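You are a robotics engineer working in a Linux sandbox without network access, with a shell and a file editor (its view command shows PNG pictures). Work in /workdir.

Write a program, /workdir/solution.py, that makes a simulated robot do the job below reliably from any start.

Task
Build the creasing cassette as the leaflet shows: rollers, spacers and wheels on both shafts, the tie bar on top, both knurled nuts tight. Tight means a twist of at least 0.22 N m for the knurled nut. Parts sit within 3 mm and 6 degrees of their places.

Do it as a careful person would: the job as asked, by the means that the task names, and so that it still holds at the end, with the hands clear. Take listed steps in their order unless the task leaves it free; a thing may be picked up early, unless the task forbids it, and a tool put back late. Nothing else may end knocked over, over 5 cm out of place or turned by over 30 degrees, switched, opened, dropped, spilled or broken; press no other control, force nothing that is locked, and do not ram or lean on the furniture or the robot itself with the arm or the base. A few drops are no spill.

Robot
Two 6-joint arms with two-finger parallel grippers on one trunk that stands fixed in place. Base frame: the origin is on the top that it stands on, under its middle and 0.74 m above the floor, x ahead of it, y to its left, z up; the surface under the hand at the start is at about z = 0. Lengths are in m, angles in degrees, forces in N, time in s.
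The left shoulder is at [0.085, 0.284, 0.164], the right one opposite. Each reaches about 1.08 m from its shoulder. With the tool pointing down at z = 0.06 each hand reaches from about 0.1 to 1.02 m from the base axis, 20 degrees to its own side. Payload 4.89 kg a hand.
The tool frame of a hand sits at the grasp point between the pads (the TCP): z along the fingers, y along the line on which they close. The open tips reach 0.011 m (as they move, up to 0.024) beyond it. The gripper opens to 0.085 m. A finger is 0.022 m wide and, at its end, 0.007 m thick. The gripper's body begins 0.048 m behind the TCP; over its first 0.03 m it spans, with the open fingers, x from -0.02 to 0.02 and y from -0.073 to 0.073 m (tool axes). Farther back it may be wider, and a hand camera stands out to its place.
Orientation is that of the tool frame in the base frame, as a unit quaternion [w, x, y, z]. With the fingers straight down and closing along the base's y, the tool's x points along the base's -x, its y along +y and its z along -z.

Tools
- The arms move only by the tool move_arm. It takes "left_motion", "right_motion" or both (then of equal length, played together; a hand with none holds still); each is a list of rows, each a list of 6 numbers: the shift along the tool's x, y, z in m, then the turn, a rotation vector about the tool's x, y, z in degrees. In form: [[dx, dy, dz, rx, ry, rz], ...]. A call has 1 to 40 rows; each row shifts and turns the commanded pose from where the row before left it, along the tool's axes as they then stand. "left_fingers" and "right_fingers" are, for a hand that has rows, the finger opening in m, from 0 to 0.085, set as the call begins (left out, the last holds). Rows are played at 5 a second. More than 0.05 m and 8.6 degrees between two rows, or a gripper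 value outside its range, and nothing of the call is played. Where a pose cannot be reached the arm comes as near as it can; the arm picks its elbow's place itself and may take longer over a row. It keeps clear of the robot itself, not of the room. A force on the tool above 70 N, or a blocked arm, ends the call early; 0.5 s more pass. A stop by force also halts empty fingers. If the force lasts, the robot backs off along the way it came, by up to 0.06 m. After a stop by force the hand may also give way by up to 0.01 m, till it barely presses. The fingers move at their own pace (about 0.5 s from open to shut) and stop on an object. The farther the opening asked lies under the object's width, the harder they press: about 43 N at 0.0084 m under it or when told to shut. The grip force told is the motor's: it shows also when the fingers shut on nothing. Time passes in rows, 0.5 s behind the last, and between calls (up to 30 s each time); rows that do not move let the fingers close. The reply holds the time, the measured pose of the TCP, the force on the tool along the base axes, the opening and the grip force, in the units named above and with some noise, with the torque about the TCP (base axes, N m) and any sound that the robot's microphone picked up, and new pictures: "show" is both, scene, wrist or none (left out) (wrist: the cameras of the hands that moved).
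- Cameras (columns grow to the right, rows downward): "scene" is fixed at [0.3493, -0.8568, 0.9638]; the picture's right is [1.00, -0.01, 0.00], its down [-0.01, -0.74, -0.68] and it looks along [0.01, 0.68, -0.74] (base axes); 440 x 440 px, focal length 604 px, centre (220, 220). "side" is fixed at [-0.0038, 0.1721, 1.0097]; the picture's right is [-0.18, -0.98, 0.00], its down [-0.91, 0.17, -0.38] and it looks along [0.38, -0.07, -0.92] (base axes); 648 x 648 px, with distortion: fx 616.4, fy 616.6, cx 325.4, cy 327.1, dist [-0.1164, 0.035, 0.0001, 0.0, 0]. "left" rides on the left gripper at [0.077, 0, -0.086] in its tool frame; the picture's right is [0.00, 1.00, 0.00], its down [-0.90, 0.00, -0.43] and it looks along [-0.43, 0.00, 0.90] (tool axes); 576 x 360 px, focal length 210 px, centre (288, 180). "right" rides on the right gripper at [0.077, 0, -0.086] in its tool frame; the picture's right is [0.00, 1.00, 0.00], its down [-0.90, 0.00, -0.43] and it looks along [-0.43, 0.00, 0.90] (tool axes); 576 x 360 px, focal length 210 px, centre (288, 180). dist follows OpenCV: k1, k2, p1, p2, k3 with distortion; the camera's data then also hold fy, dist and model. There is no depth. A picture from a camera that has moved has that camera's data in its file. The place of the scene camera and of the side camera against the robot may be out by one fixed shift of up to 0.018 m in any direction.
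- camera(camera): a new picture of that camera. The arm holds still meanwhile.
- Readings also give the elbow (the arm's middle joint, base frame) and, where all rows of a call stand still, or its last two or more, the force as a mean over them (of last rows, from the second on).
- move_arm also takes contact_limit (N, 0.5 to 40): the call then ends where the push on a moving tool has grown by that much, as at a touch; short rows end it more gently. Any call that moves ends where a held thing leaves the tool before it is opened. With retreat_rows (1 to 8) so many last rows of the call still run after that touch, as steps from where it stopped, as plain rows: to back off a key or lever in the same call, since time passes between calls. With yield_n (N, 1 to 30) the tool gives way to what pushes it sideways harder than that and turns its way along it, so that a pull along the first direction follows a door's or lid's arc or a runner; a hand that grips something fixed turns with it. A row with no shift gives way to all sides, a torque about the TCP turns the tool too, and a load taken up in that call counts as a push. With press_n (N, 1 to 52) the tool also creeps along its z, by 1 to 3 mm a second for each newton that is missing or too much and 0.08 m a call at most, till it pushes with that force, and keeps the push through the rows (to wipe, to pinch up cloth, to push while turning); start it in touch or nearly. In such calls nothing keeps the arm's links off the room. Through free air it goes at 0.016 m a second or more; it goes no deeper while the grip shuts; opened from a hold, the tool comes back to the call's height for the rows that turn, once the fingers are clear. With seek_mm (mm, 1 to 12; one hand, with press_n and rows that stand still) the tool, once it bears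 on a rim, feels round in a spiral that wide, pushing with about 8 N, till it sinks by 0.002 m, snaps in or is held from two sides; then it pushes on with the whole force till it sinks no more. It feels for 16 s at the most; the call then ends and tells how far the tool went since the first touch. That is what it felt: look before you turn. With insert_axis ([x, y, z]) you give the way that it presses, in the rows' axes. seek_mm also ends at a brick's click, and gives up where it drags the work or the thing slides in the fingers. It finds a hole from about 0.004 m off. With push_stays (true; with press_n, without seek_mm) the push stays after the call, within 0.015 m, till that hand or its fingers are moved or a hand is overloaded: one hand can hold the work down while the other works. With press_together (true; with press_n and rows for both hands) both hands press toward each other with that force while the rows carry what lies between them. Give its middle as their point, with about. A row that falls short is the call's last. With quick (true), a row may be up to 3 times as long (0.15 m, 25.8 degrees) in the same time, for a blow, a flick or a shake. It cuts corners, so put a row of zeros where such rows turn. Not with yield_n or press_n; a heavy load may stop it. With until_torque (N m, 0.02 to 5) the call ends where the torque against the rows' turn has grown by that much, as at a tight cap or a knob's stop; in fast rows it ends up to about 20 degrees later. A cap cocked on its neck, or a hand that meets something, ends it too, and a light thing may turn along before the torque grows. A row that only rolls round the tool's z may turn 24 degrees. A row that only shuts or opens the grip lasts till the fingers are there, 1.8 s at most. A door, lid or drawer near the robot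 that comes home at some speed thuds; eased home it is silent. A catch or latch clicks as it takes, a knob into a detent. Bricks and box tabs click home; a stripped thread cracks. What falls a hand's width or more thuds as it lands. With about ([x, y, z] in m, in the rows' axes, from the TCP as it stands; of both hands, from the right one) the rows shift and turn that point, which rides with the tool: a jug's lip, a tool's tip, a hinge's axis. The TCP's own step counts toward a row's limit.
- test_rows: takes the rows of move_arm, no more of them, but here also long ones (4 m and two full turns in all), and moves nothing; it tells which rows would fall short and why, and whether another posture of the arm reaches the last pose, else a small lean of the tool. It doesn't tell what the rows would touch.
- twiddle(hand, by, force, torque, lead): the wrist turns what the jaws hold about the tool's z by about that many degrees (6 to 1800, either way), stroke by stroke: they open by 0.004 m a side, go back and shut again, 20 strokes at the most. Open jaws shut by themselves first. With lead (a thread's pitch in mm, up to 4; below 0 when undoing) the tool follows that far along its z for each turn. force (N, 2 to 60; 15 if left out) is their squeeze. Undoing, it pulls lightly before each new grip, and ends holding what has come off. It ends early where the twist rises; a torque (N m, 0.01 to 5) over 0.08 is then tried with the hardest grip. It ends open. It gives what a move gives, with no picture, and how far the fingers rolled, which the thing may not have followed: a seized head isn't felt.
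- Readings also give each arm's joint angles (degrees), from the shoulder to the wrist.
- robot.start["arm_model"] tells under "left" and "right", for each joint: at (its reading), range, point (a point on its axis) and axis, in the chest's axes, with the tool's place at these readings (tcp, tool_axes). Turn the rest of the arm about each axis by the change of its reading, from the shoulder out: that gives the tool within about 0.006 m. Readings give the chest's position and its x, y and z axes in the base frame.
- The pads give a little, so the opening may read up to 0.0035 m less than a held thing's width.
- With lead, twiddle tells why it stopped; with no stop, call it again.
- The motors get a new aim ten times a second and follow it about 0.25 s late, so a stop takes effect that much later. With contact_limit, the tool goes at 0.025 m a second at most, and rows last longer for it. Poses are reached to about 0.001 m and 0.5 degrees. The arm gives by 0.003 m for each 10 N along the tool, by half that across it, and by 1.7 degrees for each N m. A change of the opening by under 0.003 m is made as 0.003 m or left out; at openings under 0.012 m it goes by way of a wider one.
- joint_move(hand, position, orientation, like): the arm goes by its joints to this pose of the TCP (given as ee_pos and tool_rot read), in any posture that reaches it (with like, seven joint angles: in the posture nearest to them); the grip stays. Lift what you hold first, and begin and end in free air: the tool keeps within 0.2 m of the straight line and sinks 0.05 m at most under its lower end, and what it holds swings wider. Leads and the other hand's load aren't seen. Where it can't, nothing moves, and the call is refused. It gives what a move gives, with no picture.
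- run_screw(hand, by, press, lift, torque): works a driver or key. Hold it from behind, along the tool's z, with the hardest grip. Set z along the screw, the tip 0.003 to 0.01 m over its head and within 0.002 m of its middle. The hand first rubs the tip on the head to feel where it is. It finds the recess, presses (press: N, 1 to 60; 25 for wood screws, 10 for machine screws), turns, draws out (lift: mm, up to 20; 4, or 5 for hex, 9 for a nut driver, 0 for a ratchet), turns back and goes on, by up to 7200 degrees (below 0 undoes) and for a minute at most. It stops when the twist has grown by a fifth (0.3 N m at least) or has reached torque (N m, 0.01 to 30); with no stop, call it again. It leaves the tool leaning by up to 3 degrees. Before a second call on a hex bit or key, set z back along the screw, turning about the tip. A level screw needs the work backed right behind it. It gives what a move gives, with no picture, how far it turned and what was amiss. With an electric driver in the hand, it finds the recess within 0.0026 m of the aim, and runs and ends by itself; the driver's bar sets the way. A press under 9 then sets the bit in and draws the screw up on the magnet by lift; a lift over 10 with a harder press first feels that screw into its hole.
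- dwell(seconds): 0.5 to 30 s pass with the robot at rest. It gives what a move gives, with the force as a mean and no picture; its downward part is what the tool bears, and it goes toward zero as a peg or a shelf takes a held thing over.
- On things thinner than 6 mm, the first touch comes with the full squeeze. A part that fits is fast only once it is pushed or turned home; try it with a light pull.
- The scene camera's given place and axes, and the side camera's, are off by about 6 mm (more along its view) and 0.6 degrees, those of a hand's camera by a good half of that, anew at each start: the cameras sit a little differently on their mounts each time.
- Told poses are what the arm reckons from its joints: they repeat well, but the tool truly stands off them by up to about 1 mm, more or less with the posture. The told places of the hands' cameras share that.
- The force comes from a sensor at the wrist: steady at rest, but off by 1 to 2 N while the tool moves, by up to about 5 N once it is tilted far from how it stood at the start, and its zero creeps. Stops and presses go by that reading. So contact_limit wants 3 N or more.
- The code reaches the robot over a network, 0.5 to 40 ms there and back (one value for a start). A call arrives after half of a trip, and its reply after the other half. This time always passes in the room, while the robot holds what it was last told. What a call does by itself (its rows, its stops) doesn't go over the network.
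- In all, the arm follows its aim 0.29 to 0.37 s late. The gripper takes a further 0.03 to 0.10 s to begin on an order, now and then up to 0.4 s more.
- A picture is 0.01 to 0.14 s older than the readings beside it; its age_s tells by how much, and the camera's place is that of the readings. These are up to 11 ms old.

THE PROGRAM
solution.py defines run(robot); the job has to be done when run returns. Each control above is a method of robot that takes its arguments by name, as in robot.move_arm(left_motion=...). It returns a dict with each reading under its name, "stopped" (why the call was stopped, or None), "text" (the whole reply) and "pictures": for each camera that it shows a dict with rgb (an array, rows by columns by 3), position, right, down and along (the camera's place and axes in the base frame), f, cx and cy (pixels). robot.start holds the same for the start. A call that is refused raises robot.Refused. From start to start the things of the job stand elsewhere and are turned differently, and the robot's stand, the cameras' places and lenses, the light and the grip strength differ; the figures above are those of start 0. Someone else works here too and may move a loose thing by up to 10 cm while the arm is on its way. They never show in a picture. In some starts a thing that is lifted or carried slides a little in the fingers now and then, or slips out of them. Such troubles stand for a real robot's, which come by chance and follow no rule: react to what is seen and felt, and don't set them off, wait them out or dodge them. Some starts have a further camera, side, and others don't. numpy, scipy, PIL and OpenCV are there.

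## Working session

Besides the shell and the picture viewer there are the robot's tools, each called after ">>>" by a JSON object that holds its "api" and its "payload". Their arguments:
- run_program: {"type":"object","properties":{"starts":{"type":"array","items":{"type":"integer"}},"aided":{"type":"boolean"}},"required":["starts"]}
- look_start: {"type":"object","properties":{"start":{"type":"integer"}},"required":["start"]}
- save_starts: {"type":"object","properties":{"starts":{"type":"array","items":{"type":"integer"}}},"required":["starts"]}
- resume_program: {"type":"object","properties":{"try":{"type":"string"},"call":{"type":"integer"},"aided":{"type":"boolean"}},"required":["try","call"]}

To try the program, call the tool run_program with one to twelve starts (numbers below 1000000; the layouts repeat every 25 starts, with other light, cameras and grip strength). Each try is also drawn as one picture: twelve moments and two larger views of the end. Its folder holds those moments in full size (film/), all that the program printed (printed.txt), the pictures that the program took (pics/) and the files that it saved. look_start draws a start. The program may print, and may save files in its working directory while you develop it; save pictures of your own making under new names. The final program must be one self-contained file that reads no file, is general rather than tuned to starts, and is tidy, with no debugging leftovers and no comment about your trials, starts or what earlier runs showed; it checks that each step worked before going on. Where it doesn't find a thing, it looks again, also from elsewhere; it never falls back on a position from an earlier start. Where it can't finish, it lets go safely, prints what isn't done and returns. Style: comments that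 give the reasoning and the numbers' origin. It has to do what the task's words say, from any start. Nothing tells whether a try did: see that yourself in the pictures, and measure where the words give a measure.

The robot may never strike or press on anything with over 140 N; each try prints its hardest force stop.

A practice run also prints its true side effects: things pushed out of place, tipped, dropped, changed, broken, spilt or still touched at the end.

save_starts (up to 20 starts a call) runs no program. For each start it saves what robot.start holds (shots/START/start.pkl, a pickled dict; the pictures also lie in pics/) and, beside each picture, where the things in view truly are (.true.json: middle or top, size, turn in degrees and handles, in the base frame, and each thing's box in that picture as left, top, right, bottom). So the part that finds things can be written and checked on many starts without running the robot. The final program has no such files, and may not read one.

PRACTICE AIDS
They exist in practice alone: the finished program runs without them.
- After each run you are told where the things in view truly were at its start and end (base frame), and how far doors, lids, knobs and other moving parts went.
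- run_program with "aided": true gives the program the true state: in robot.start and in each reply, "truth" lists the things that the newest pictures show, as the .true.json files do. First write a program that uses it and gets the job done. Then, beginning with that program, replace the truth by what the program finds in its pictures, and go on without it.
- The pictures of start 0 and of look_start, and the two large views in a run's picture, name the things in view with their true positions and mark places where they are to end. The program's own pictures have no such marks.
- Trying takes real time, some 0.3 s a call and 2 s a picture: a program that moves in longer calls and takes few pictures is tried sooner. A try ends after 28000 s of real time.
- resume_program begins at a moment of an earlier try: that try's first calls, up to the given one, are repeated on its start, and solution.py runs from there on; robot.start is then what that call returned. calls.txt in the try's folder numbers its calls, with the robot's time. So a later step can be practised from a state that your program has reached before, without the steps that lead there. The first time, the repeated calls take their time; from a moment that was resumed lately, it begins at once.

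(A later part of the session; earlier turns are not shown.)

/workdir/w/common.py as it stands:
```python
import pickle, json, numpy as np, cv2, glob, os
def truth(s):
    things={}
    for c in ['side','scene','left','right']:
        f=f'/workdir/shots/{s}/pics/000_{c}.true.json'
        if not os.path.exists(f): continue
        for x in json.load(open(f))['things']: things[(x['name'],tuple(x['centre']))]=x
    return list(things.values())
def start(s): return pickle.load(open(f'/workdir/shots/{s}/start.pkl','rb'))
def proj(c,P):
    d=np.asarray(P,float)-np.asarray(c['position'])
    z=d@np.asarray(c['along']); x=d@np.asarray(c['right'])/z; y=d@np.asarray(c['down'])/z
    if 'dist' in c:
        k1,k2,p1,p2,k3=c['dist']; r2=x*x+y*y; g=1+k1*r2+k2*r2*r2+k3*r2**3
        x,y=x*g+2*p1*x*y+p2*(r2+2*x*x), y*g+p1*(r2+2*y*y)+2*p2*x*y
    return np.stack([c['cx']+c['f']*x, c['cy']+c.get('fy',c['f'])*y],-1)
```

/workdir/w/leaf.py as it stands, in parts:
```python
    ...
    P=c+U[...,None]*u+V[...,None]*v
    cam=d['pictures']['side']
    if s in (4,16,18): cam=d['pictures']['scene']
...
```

View /workdir/w/leaf0.png

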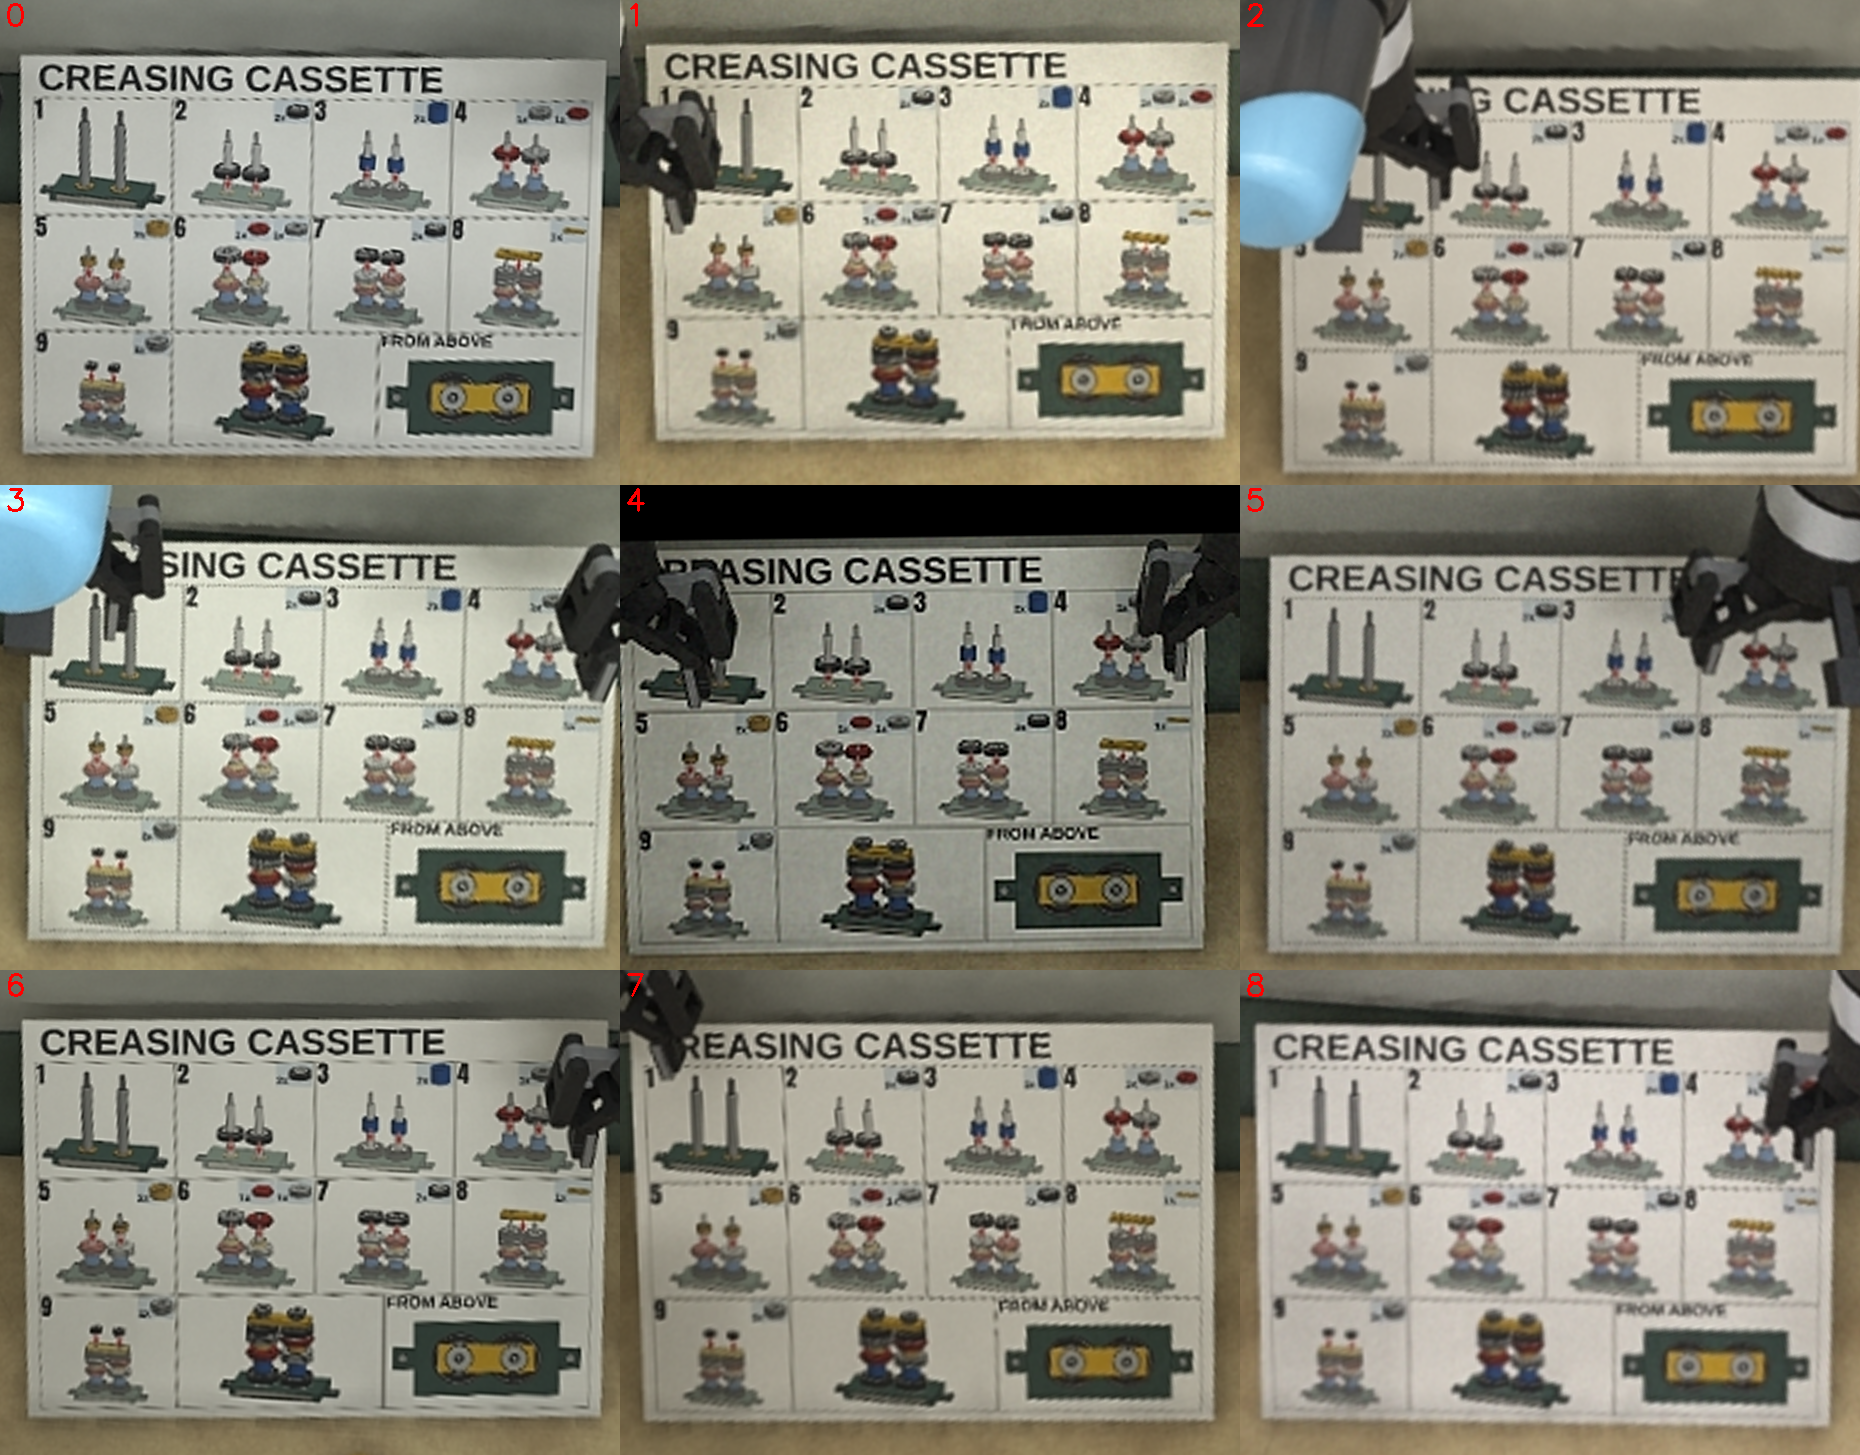

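```bash
cd /workdir/w; python3 -c "
import cv2,numpy as np
a=cv2.imread('leaf1.png');b=cv2.imread('leaf2.png')
cv2.imwrite('leaf12.png',cv2.resize(np.hstack([a,b]),None,fx=.5,fy=.5,interpolation=cv2.INTER_AREA))"
```

```text
(no output)
```

View /workdir/w/leaf12.png

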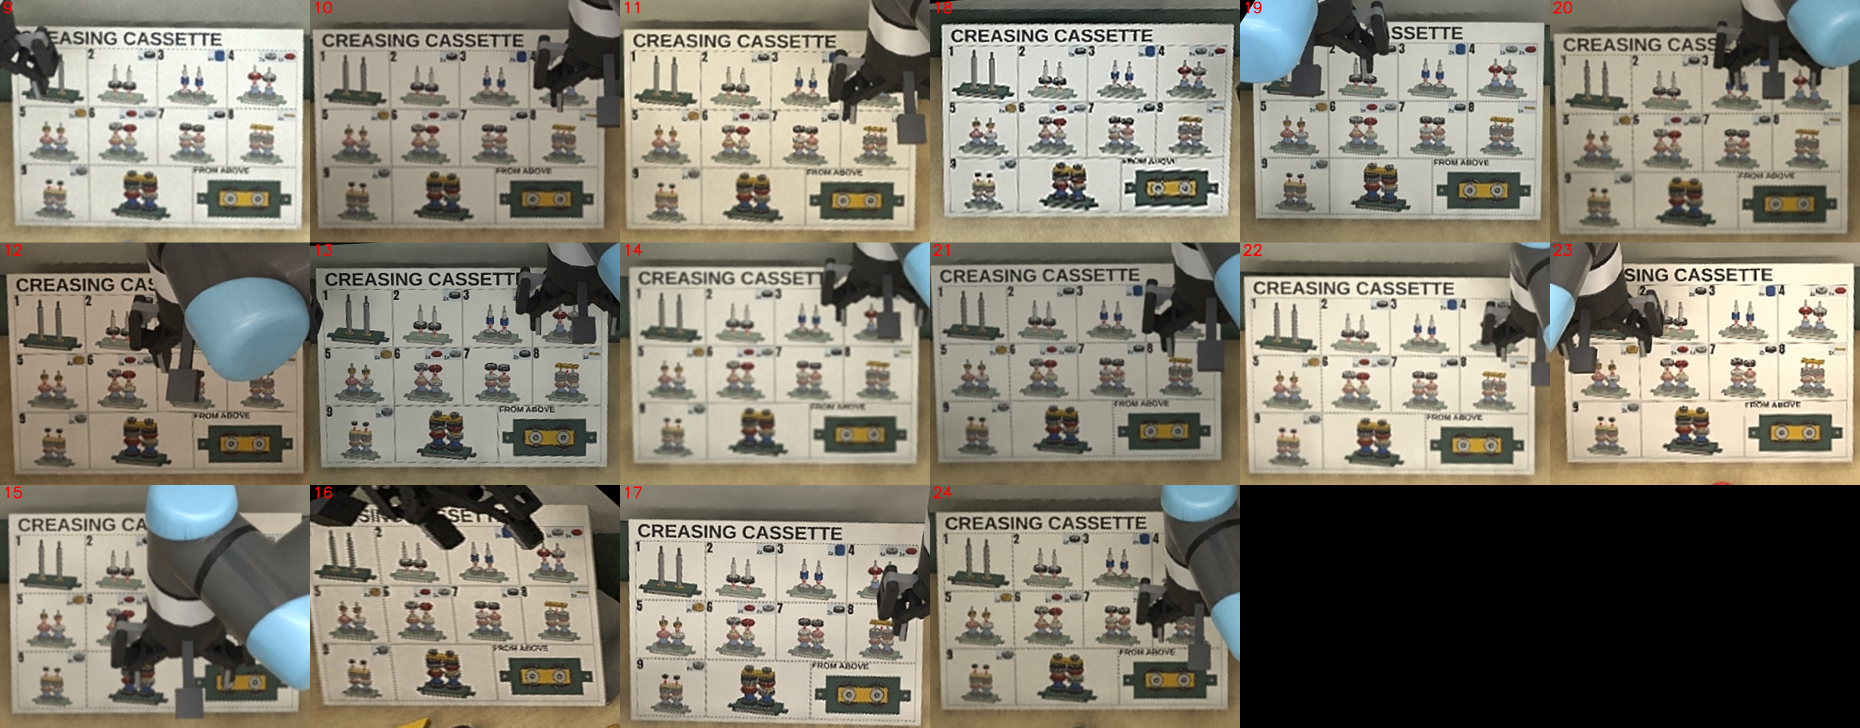

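```bash
cd /workdir/w; python3 -c "import matplotlib; print(matplotlib.__version__)"; python3 -c "
import cv2, scipy, numpy; print(cv2.__version__, scipy.__version__, numpy.__version__)"; pip list 2>/dev/null | head -30
cat > dist.py <<'E'
from common import *
acc=[]
X,Y=np.meshgrid(np.arange(0.8,-0.2,-0.001),np.arange(0.75,-0.6,-0.001),indexing='ij')
P=np.stack([X,Y,0*X],-1)
for s in range(25):
    cam=start(s)['pictures']['side' if s not in (16,18) else 'scene']
    m=proj(cam,P).astype(np.float32)
    acc.append(cv2.remap(cam['rgb'],m[...,0],m[...,1],cv2.INTER_LINEAR))
im=np.median(acc,0).astype(np.uint8).copy()
col={'rubber pull roller':(0,0,0),'long spacer':(0,0,255),'ribbed creasing wheel':(255,0,0),'short spacer':(255,140,0),'grooved creasing wheel':(255,255,255),'tie bar':(255,255,0),'knurled nut':(255,0,255)}
for s in range(25):
    for t in truth(s):
        if t['name'] in col:
            x,y,_=t['centre']; cv2.circle(im,(int((0.75-y)*1000),int((0.8-x)*1000)),4,col[t['name']],-1)
for x in np.arange(-.1,.8,.1): cv2.putText(im,f'{x:.1f}',(0,int((0.8-x)*1000)),0,.5,(0,255,0))
for y in np.arange(-.5,.8,.1): cv2.putText(im,f'{y:.1f}',(int((0.75-y)*1000),990),0,.5,(0,255,0))
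cv2.imwrite('dist.png',im[...,::-1])
E
python3 dist.py
```

```text
4.12.0 1.16.1 2.3.5Traceback (most recent call last):
  File "<string>", line 1, in <module>
    import matplotlib; print(matplotlib.__version__)
    ^^^^^^^^^^^^^^^^^
ModuleNotFoundError: No module named 'matplotlib'
```

View /workdir/w/dist.png

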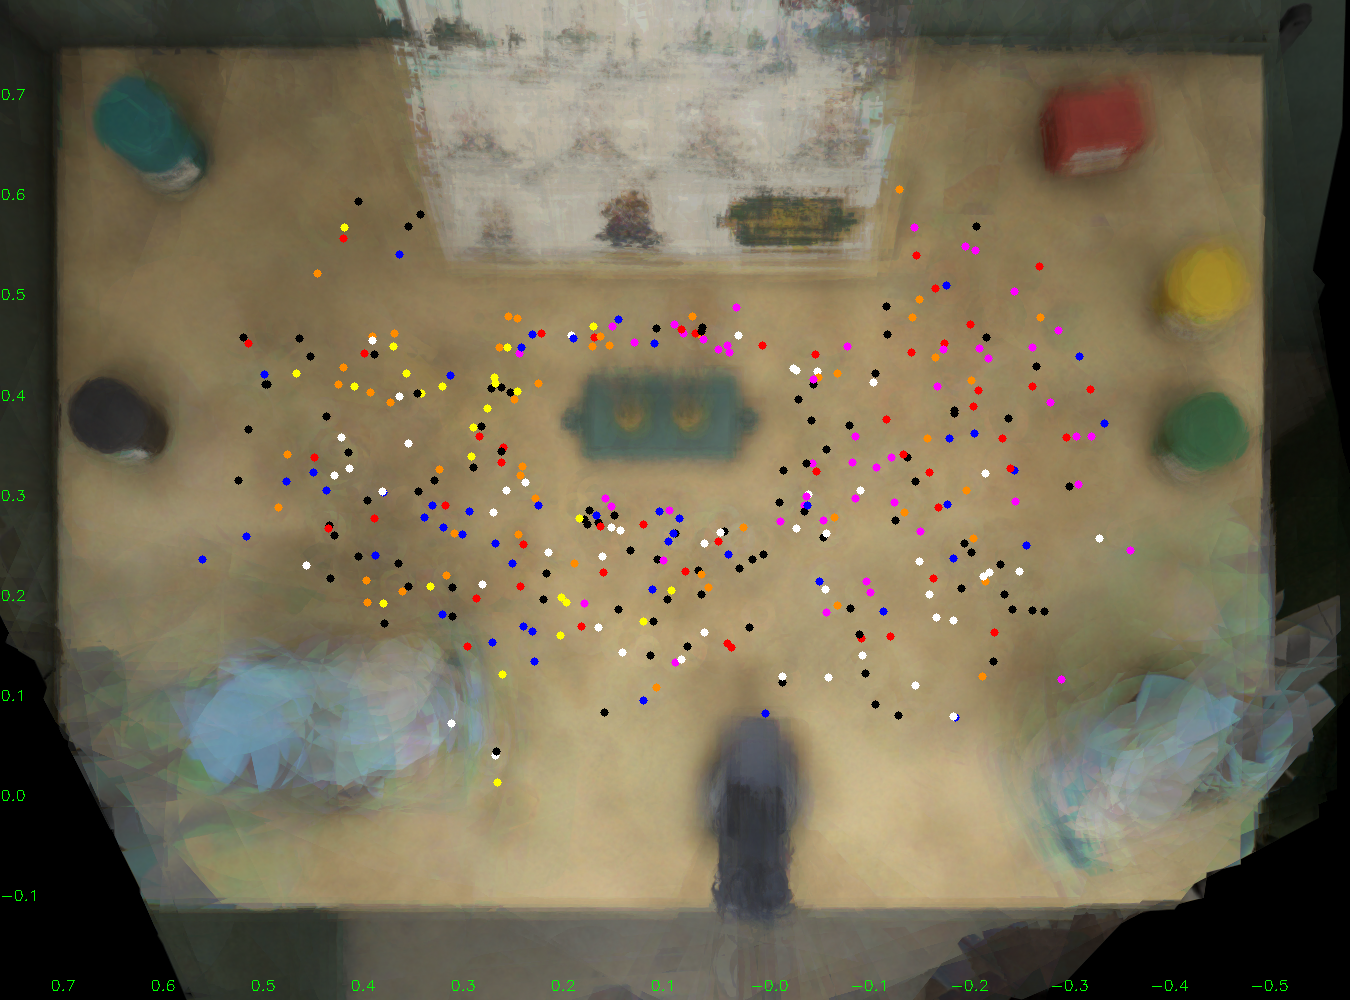

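```bash
cd /workdir/w; python3 -c "
from common import *
a=[cv2.resize(start(s)['pictures'][c]['rgb'],(640,640)) for s,c in [(16,'side'),(18,'side'),(11,'side'),(14,'scene'),(20,'side'),(24,'scene')]]
cv2.imwrite('v.png',np.vstack([np.hstack(a[:3]),np.hstack(a[3:])])[...,::-1])"
```

```text
(no output)
```

View /workdir/w/v.png

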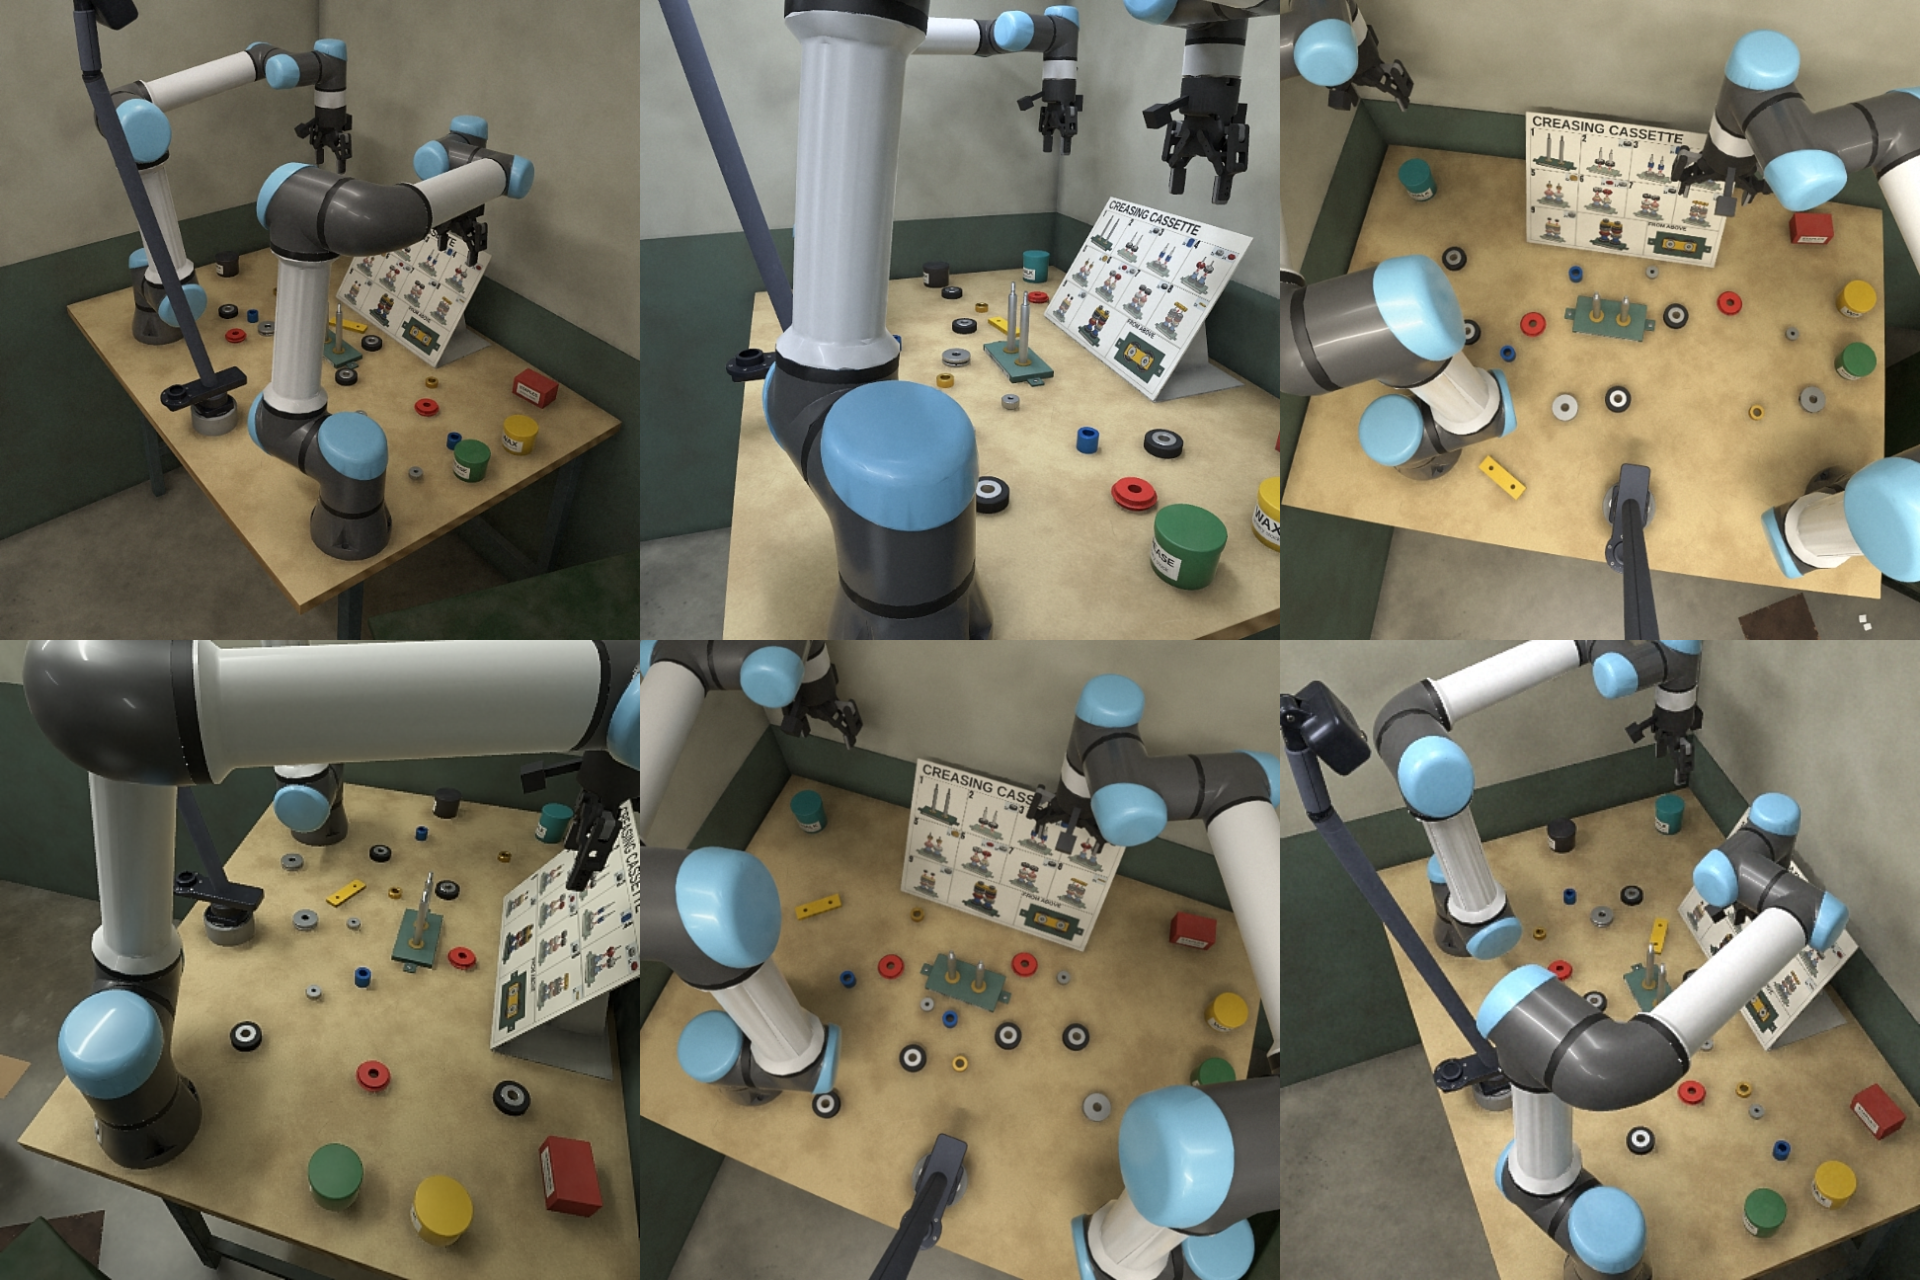

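```bash
cd /workdir; cat > w/lib0.py <<'E'
import numpy as np, cv2, pickle
from scipy.spatial.transform import Rotation as Rot
DOWN=np.diag([-1.,1,-1])
def ori(yaw=0,tilt=0):
    return Rot.from_euler('z',yaw,degrees=True).as_matrix()@DOWN@Rot.from_euler('y',tilt,degrees=True).as_matrix()
class B:
    def __init__(s,robot): s.r=robot; s.last=robot.start; s.log=[]
    def pose(s,h):
        q=s.last[h+'_tool_rot']
        return np.array(s.last[h+'_ee_pos'],float),Rot.from_quat([*q[1:],q[0]]).as_matrix()
    def rows(s,h,p,R,step=0.04,ang=7):
        p0,R0=s.pose(h); p=np.array(p,float)
        if R is None: R=R0
        v=Rot.from_matrix(R0.T@R).as_rotvec()
        n=max(1,int(np.ceil(max(np.linalg.norm(p-p0)/step,np.degrees(np.linalg.norm(v))/ang))))
        out=[]
        for i in range(n):
            Ri=R0@Rot.from_rotvec(v*i/n).as_matrix()
            out.append([float(x) for x in (*(Ri.T@(p-p0)/n),*np.degrees(v/n))])
        return out
    def rep(s,h,tag=''):
        r=s.last
        print(tag,h,'t',r['clock'],r[h+'_ee_pos'],r[h+'_tool_rot'],'F',r[h+'_wrist_force'],'T',r[h+'_wrist_torque'],'gap',r[h+'_finger_gap'],r[h+'_grip_force'],'stop',r['stopped'])
    def go(s,h,p,R=None,f=None,step=0.04,ang=7,still=0,**k):
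        rows=s.rows(h,p,R,step,ang)+[[0]*6]*still
        return s.mv(h,rows,f,**k)
    def mv(s,h,rows,f=None,**k):
        a={h+'_motion':rows}
        if f is not None: a[h+'_fingers']=f
        s.last=s.r.move_arm(**a,**k); s.rep(h)
        return s.last
    def pic(s,c,tag=''):
        r=s.r.camera(camera=c); 
        s.log.append((tag,c,r['pictures'][c],{k:v for k,v in r.items() if k!='pictures'}))
        return r['pictures'][c]
    def save(s): pickle.dump(s.log,open('log.pkl','wb'))
E
cat > w/e1.py <<'E'
def run(robot):
    b=B(robot); h='right'
    b.go('left',[0.45,0.5,0.35],ori(0))
    b.go(h,[0.45,0.09,0.33],ori(0,0)); print(b.last['text'])
    b.go(h,[0.50,0.09,0.20],ori(0,-25)); b.pic(h,'a'); print(b.last['text'])
    b.go(h,[0.42,0.10,0.25],ori(0,0))
    b.go(h,[0.42,0.10,0.20],ori(0,0)); b.pic(h,'b')
    b.go(h,[0.38,0.11,0.20],ori(0,25)); b.pic(h,'c')
    b.go(h,[0.38,0.11,0.20],ori(0,0)); b.pic(h,'d')
    b.go(h,[0.38,0.11,0.20],ori(90,0)); b.pic(h,'e')
    b.go(h,[0.38,0.0,0.20],ori(90,0))
    b.go(h,[0.38,0.0,0.10],ori(90,-30)); b.pic(h,'f')
    b.go(h,[0.38,0.0,0.25],ori(0,0))
    b.go(h,[0.30,0.11,0.25],ori(0,0))
    b.go(h,[0.30,0.11,0.10],ori(0,-30)); b.pic(h,'g')
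    b.go(h,[0.30,0.11,0.22],ori(0,0))
    b.go(h,[0.56,0.10,0.24],ori(0,-25)); b.pic(h,'h')
    r=robot.camera(camera='side'); print(r.keys())
    b.save()
E
cat w/lib0.py w/e1.py > solution.py
```

```text
(no output)
```

>>> {"api": "run_program", "payload": {"starts": [0]}}

```text
start 0: the program ran to its end; ended at 28 s after 24 calls; force stops 0; side effects: none; picture: runs/004_start0/film.png
truly, at the start (base frame, m): rubber pull roller middle [0.427, -0.125, 0.009], turned -93.0 degrees; long spacer middle [0.237, 0.238, 0.013], turned -78.0 degrees; ribbed creasing wheel middle [0.545, -0.166, 0.008], turned -48.0 degrees; short spacer middle [0.466, 0.05, 0.007], turned 143.0 degrees; grooved creasing wheel middle [0.363, 0.409, 0.008], turned -9.0 degrees; rubber pull roller middle [0.278, 0.152, 0.009], turned -30.0 degrees; rubber pull roller middle [0.263, -0.073, 0.009], turned -46.0 degrees; long spacer middle [0.367, -0.224, 0.013], turned -97.0 degrees; grooved creasing wheel middle [0.183, -0.186, 0.008], turned 104.0 degrees; short spacer middle [0.325, 0.23, 0.007], turned 179.0 degrees; ribbed creasing wheel middle [0.229, 0.065, 0.008], turned 178.0 degrees; rubber pull roller middle [0.275, 0.421, 0.009], turned -24.0 degrees; tie bar middle [0.454, 0.357, 0.005], turned -124.0 degrees; knurled nut middle [0.138, 0.075, 0.008], turned -158.0 degrees; knurled nut middle [0.299, -0.265, 0.008], turned -113.0 degrees; leaflet middle [0.618, 0.104, 0.133], turned -90.0 degrees
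truly, at the end (base frame, m): rubber pull roller middle [0.427, -0.125, 0.009], turned -93.0 degrees; long spacer middle [0.237, 0.238, 0.013], turned -78.0 degrees; ribbed creasing wheel middle [0.545, -0.166, 0.008], turned -48.0 degrees; short spacer middle [0.466, 0.05, 0.007], turned 143.0 degrees; grooved creasing wheel middle [0.363, 0.409, 0.008], turned -9.0 degrees; rubber pull roller middle [0.278, 0.152, 0.009], turned -30.0 degrees; rubber pull roller middle [0.263, -0.073, 0.009], turned -46.0 degrees; long spacer middle [0.367, -0.224, 0.013], turned -97.0 degrees; grooved creasing wheel middle [0.183, -0.186, 0.008], turned 104.0 degrees; short spacer middle [0.325, 0.23, 0.007], turned 179.0 degrees; ribbed creasing wheel middle [0.229, 0.065, 0.008], turned 178.0 degrees; rubber pull roller middle [0.275, 0.421, 0.009], turned -24.0 degrees; tie bar middle [0.454, 0.357, 0.005], turned -124.0 degrees; knurled nut middle [0.138, 0.075, 0.008], turned -158.0 degrees; knurled nut middle [0.299, -0.265, 0.008], turned -113.0 degrees; leaflet middle [0.618, 0.104, 0.133], turned -90.0 degrees
0.5, 0.1, 0.9] T [-0.01, -0.01, 0.02] gap 0.0853 0.0 stop None
clock: 4.9
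left_ee_pos: [0.4495, 0.5003, 0.3501]
left_tool_rot: [0.001, 0.0, 1.0, 0.0]
left_wrist_force: [0.2, -0.5, 0.0]
left_wrist_torque: [0.06, 0.02, -0.02]
left_finger_gap: 0.0853
left_grip_force: 0.0
left_joint angles: [-31.4, -16.0, 0.0, 103.2, 87.2, 89.9, -31.3]
left_elbow: [-0.037, 0.353, 0.572]
right_ee_pos: [0.5008, 0.0891, 0.2003]
right_tool_rot: [0.216, -0.003, 0.976, 0.0]
right_wrist_force: [-0.5, 0.1, 0.9]
right_wrist_torque: [-0.01, -0.01, 0.02]
right_finger_gap: 0.0853
right_grip_force: 0.0
right_joint angles: [43.7, 20.7, 0.0, 95.6, 134.9, 106.8, 40.5]
right_elbow: [0.1641, -0.3109, 0.562]
right joints allow a turn about the tool's z of: [130.0, -210.0]
chest position: [-0.0001, -0.0002, 0.1639]
chest axes: [[1.0, 0.0, 0.0], [0.0, 1.0, 0.0], [0.0, 0.0, 1.0]]
 right t 6.5 [0.4196, 0.1009, 0.2497] [0.003, 0.001, 1.0, 0.003] F [0.1, 0.5, 0.0] T [-0.07, 0.03, -0.01] gap 0.0853 0.1 stop None
 right t 7.6 [0.4198, 0.0995, 0.1996] [-0.003, 0.001, 1.0, -0.002] F [0.6, 0.2, 0.0] T [-0.03, 0.08, 0.0] gap 0.0853 0.1 stop None
 right t 9.1 [0.3798, 0.11, 0.2008] [-0.216, -0.001, 0.976, 0.002] F [0.7, 0.2, -0.6] T [0.0, 0.14, -0.01] gap 0.0853 0.1 stop None
 right t 10.7 [0.3804, 0.1099, 0.1995] [-0.002, 0.001, 1.0, -0.003] F [0.1, 0.3, -0.2] T [-0.04, 0.04, -0.01] gap 0.0853 0.1 stop None
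 right t 14.0 [0.3803, 0.11, 0.1994] [-0.001, 0.708, -0.706, -0.001] F [0.4, 0.0, -0.2] T [0.01, 0.07, -0.01] gap 0.0853 0.0 stop None
 right t 15.3 [0.3793, -0.0001, 0.2003] [0.002, -0.707, 0.707, 0.002] F [0.4, 0.2, 0.0] T [-0.04, 0.07, -0.01] gap 0.0853 0.1 stop None
 right t 17.0 [0.3805, -0.0012, 0.0999] [-0.183, 0.684, -0.682, -0.181] F [1.0, -0.3, 1.2] T [-0.07, 0.07, 0.04] gap 0.0853 0.1 stop None
 right t 20.6 [0.38, 0.0004, 0.2503] [-0.001, 0.002, 1.0, -0.001] F [0.3, -0.1, -0.4] T [0.02, 0.05, -0.02] gap 0.0853 0.0 stop None
 right t 22.1 [0.2992, 0.1102, 0.2491] [0.001, -0.002, 1.0, 0.0] F [0.6, 0.0, 0.1] T [0.01, 0.09, -0.01] gap 0.0853 0.1 stop None
 right t 23.8 [0.3, 0.1097, 0.1005] [0.259, 0.0, 0.966, -0.002] F [-0.1, -0.3, 0.8] T [0.02, 0.04, 0.08] gap 0.0853 0.0 stop None
 right t 25.5 [0.3004, 0.11, 0.2197] [0.002, -0.002, 1.0, 0.004] F [0.1, 0.2, -0.3] T [-0.02, 0.02, -0.01] gap 0.0853 0.0 stop None
 right t 27.6 [0.5609, 0.0986, 0.2389] [0.212, 0.001, 0.977, -0.003] F [-0.1, -0.1, 0.6] T [0.01, 0.01, 0.03] gap 0.0853 0.0 stop None
dict_keys(['stopped', 'text', 'taken', 'pictures'])
```

```bash
cd /workdir; ls runs/004_start0 runs/004_start0/pics; head -5 runs/004_start0/calls.txt; python3 -c "
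import pickle,cv2,numpy as np
L=pickle.load(open('runs/004_start0/log.pkl','rb'))
print(L[0][3])
a=[cv2.resize(l[2]['rgb'],None,fx=1.6,fy=1.6,interpolation=cv2.INTER_CUBIC) for l in L]
cv2.imwrite('w/v.png',np.vstack([np.hstack(a[i:i+2]) for i in (0,2)])[...,::-1])
cv2.imwrite('w/v2.png',np.vstack([np.hstack(a[i:i+2]) for i in (4,6)])[...,::-1])
"
```

```text
runs/004_start0:
calls.txt
film
film.png
log.pkl
pics
printed.txt
solution.py

runs/004_start0/pics:
000_left.json
000_left.png
000_right.json
000_right.png
000_scene.json
000_scene.png
000_side.json
000_side.png
004_right.json
004_right.png
008_right.json
008_right.png
010_right.json
010_right.png
012_right.json
012_right.png
015_right.json
015_right.png
018_right.json
018_right.png
023_right.json
023_right.png
027_right.json
027_right.png
028_side.json
028_side.png
1 1.5 s move_arm
2 3.4 s move_arm
3 4.9 s move_arm
4 5.0 s camera
5 6.5 s move_arm
{'stopped': None, 'text': 'taken', 'taken': ''}
```

View /workdir/w/v.png

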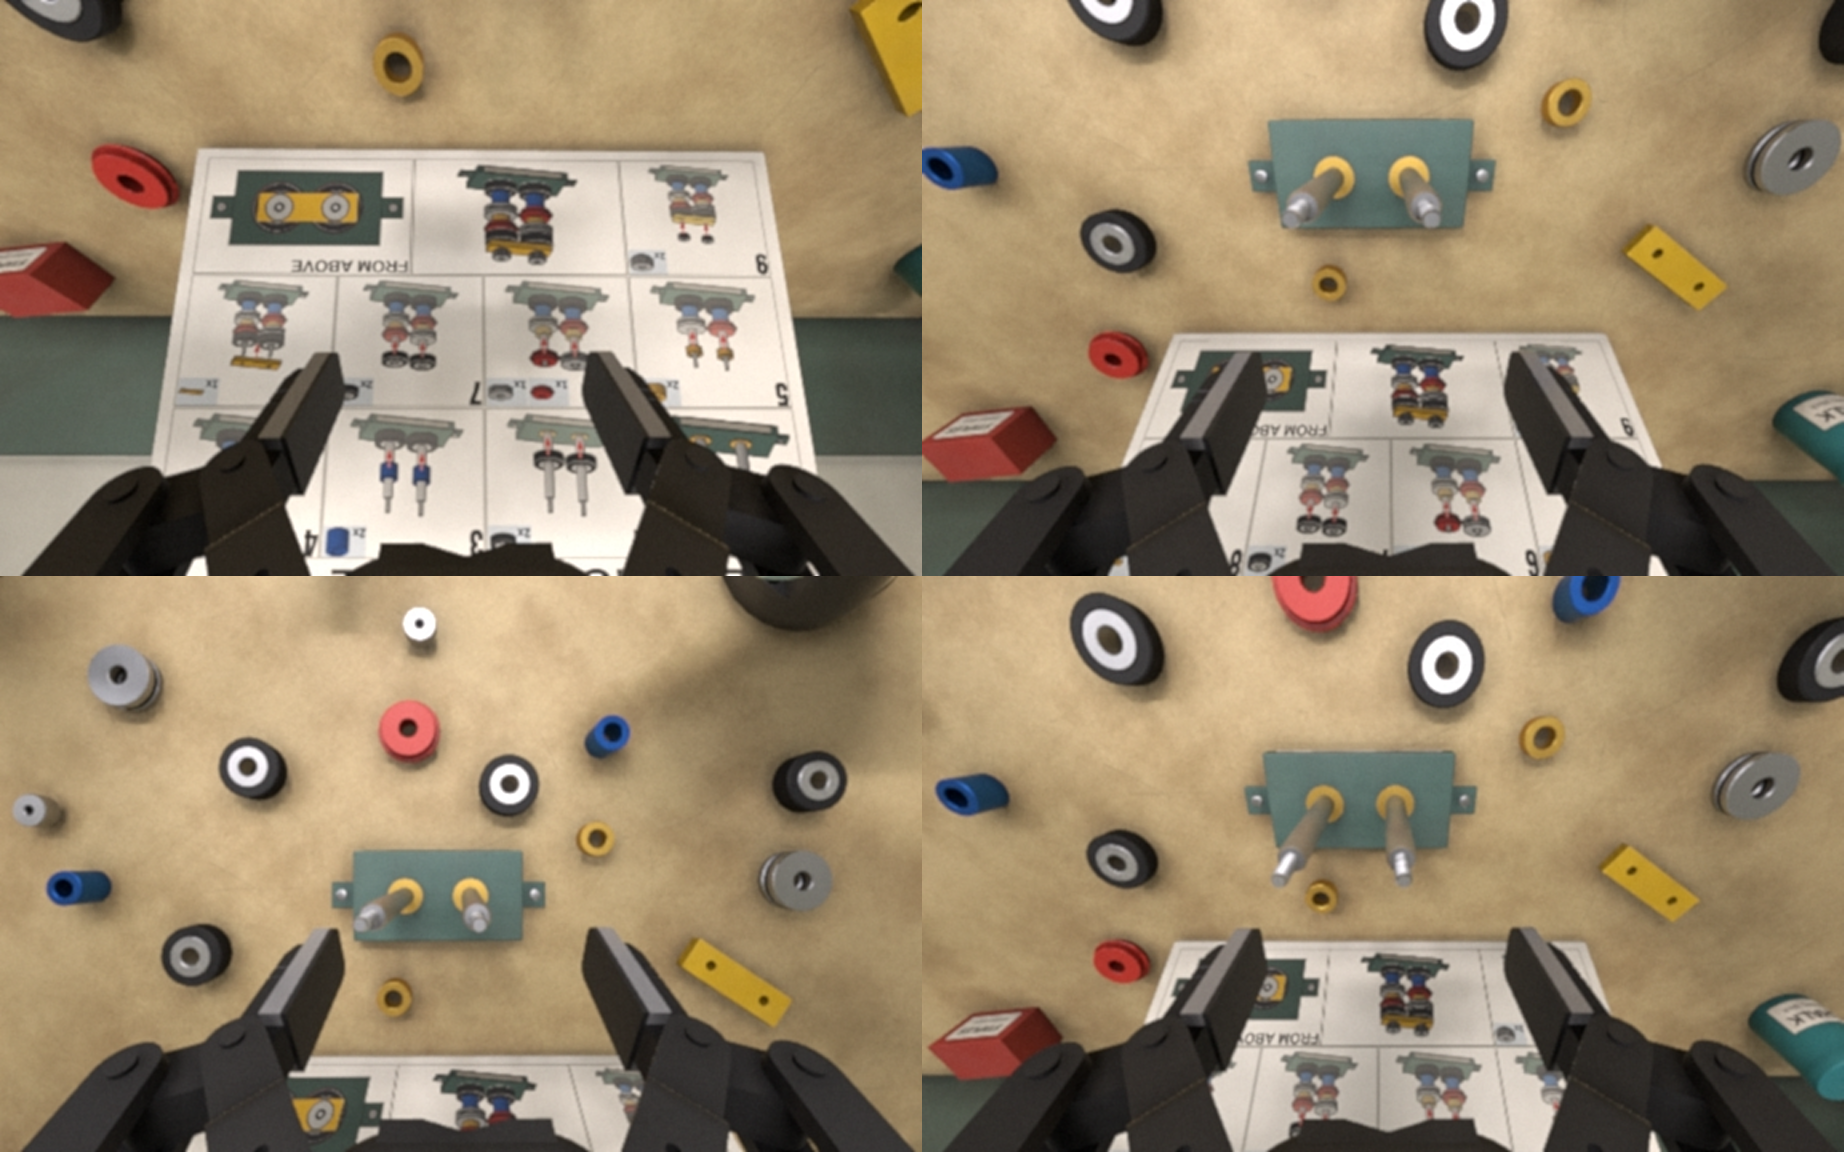

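View /workdir/w/v2.png

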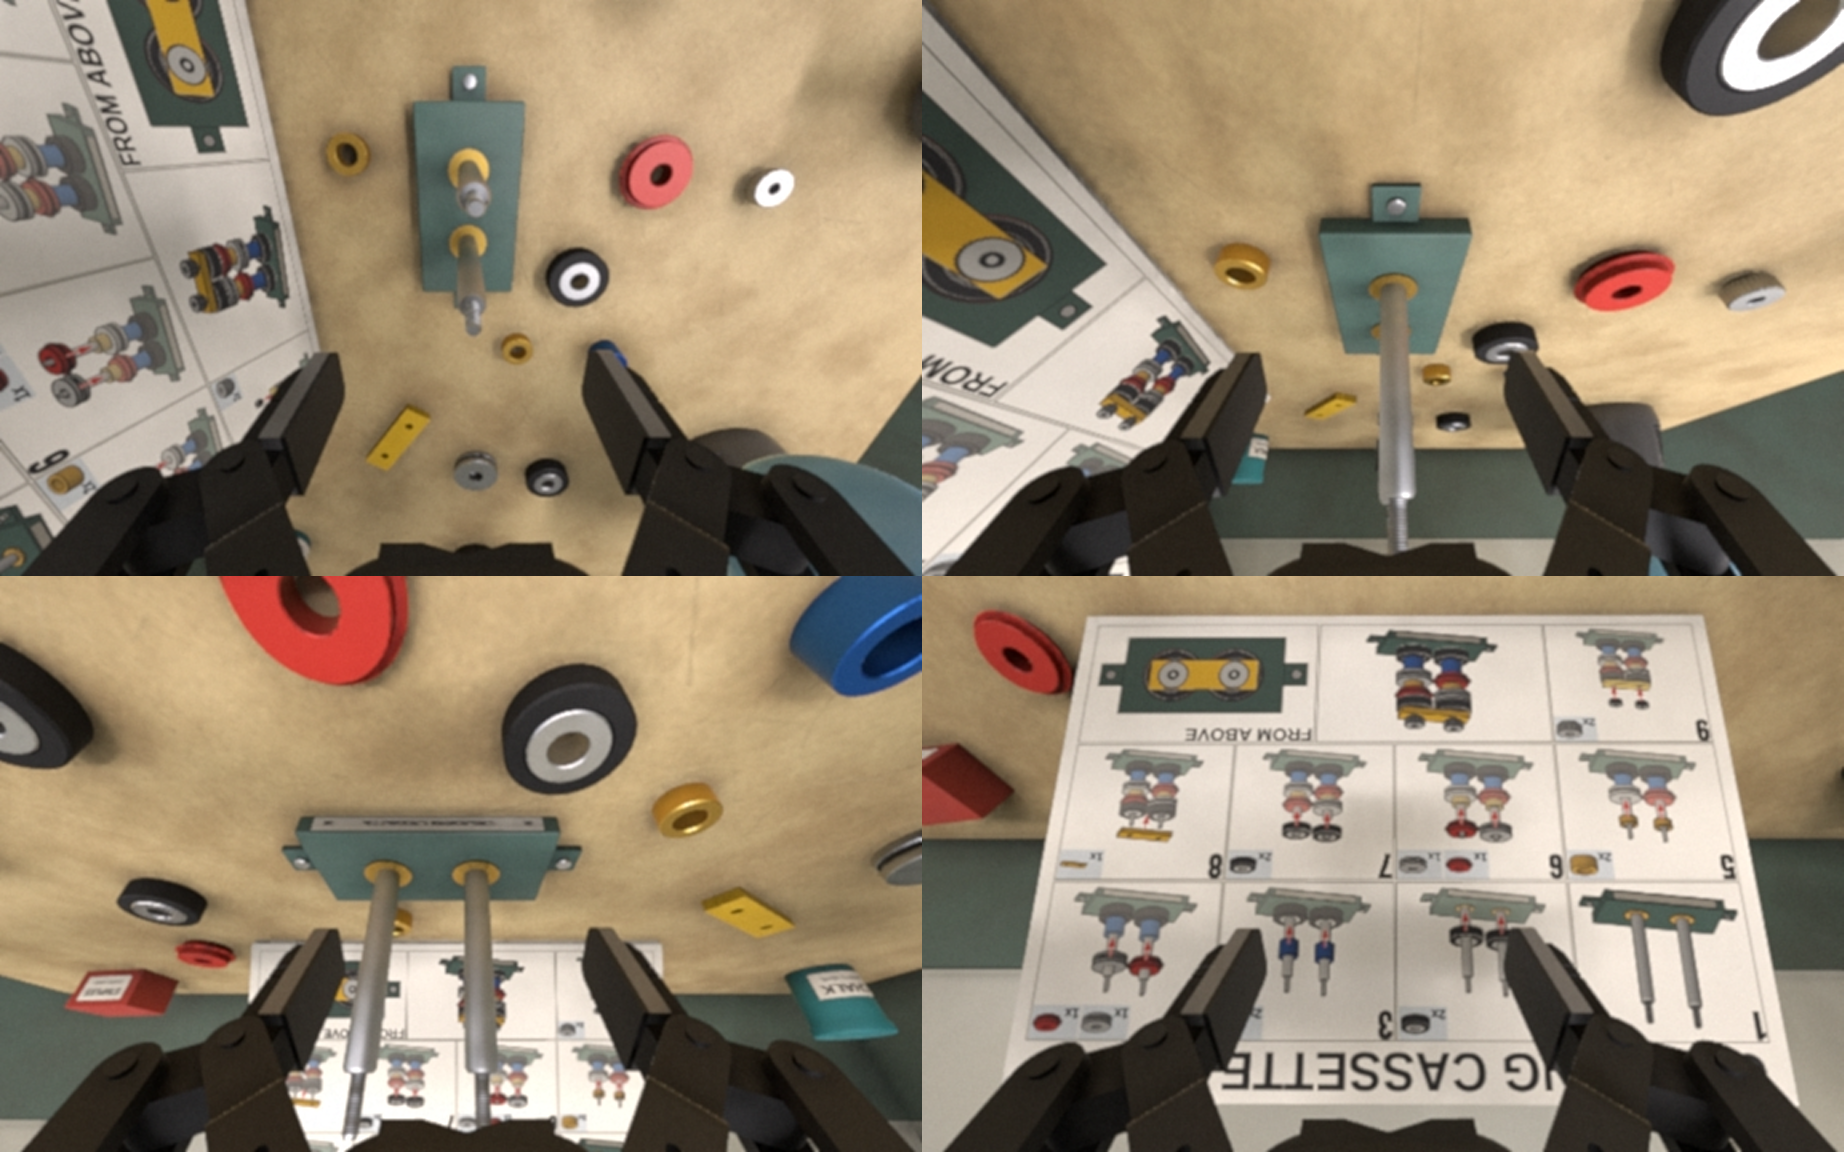

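```bash
cd /workdir/w; cat >> common.py <<'E'
def zoom(img,x0,y0,w,h,k=6,grid=10):
    z=cv2.resize(img[y0:y0+h,x0:x0+w],None,fx=k,fy=k,interpolation=cv2.INTER_CUBIC).copy()
    if grid:
        for x in range((x0//grid+1)*grid,x0+w,grid):
            X=int((x-x0)*k); cv2.line(z,(X,0),(X,8),(0,255,255)); 
            if x%(2*grid)==0: cv2.putText(z,str(x),(X-12,20),0,.4,(0,255,255))
        for y in range((y0//grid+1)*grid,y0+h,grid):
            Y=int((y-y0)*k); cv2.line(z,(0,Y),(8,Y),(0,255,255)); cv2.putText(z,str(y),(10,Y+4),0,.4,(0,255,255))
    return z
def save(n,im): cv2.imwrite(f'/workdir/w/{n}.png',np.ascontiguousarray(im[...,::-1]))
def tile(ims,cols):
    h=max(i.shape[0] for i in ims); w=max(i.shape[1] for i in ims)
    ims=[np.pad(i,((0,h-i.shape[0]),(0,w-i.shape[1]),(0,0))) for i in ims]
    while len(ims)%cols: ims.append(ims[0]*0)
    return np.vstack([np.hstack(ims[i:i+cols]) for i in range(0,len(ims),cols)])
E
python3 -c "
from common import *
L=pickle.load(open('../runs/004_start0/log.pkl','rb'))
save('v',tile([zoom(L[6][2]['rgb'],170,140,200,220,4),zoom(L[3][2]['rgb'],195,95,160,110,5)],2))
for l in L: print(l[0],l[2]['position'],l[2]['along'],l[2]['age_s'])
"
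```

```text
a [0.3951 0.0894 0.2458] [ 0.77    0.0034 -0.6381] 0.037
b [0.3433 0.1009 0.2859] [ 0.4252 -0.0044 -0.9051] 0.027
c [0.3468 0.1106 0.3111] [ 0.0099  0.0026 -0.9999] 0.037
d [0.304  0.1114 0.286 ] [ 0.4262 -0.0057 -0.9046] 0.024
e [0.3794 0.0332 0.2852] [-0.001   0.4319 -0.9019] 0.038
f [ 0.3795 -0.1107  0.1366] [ 8.000e-04  8.219e-01 -5.696e-01] 0.052
g [0.1909 0.1106 0.1367] [ 0.824  -0.0019 -0.5666] 0.042
h [0.4554 0.0999 0.2854] [ 0.7661 -0.0073 -0.6427] 0.047
```

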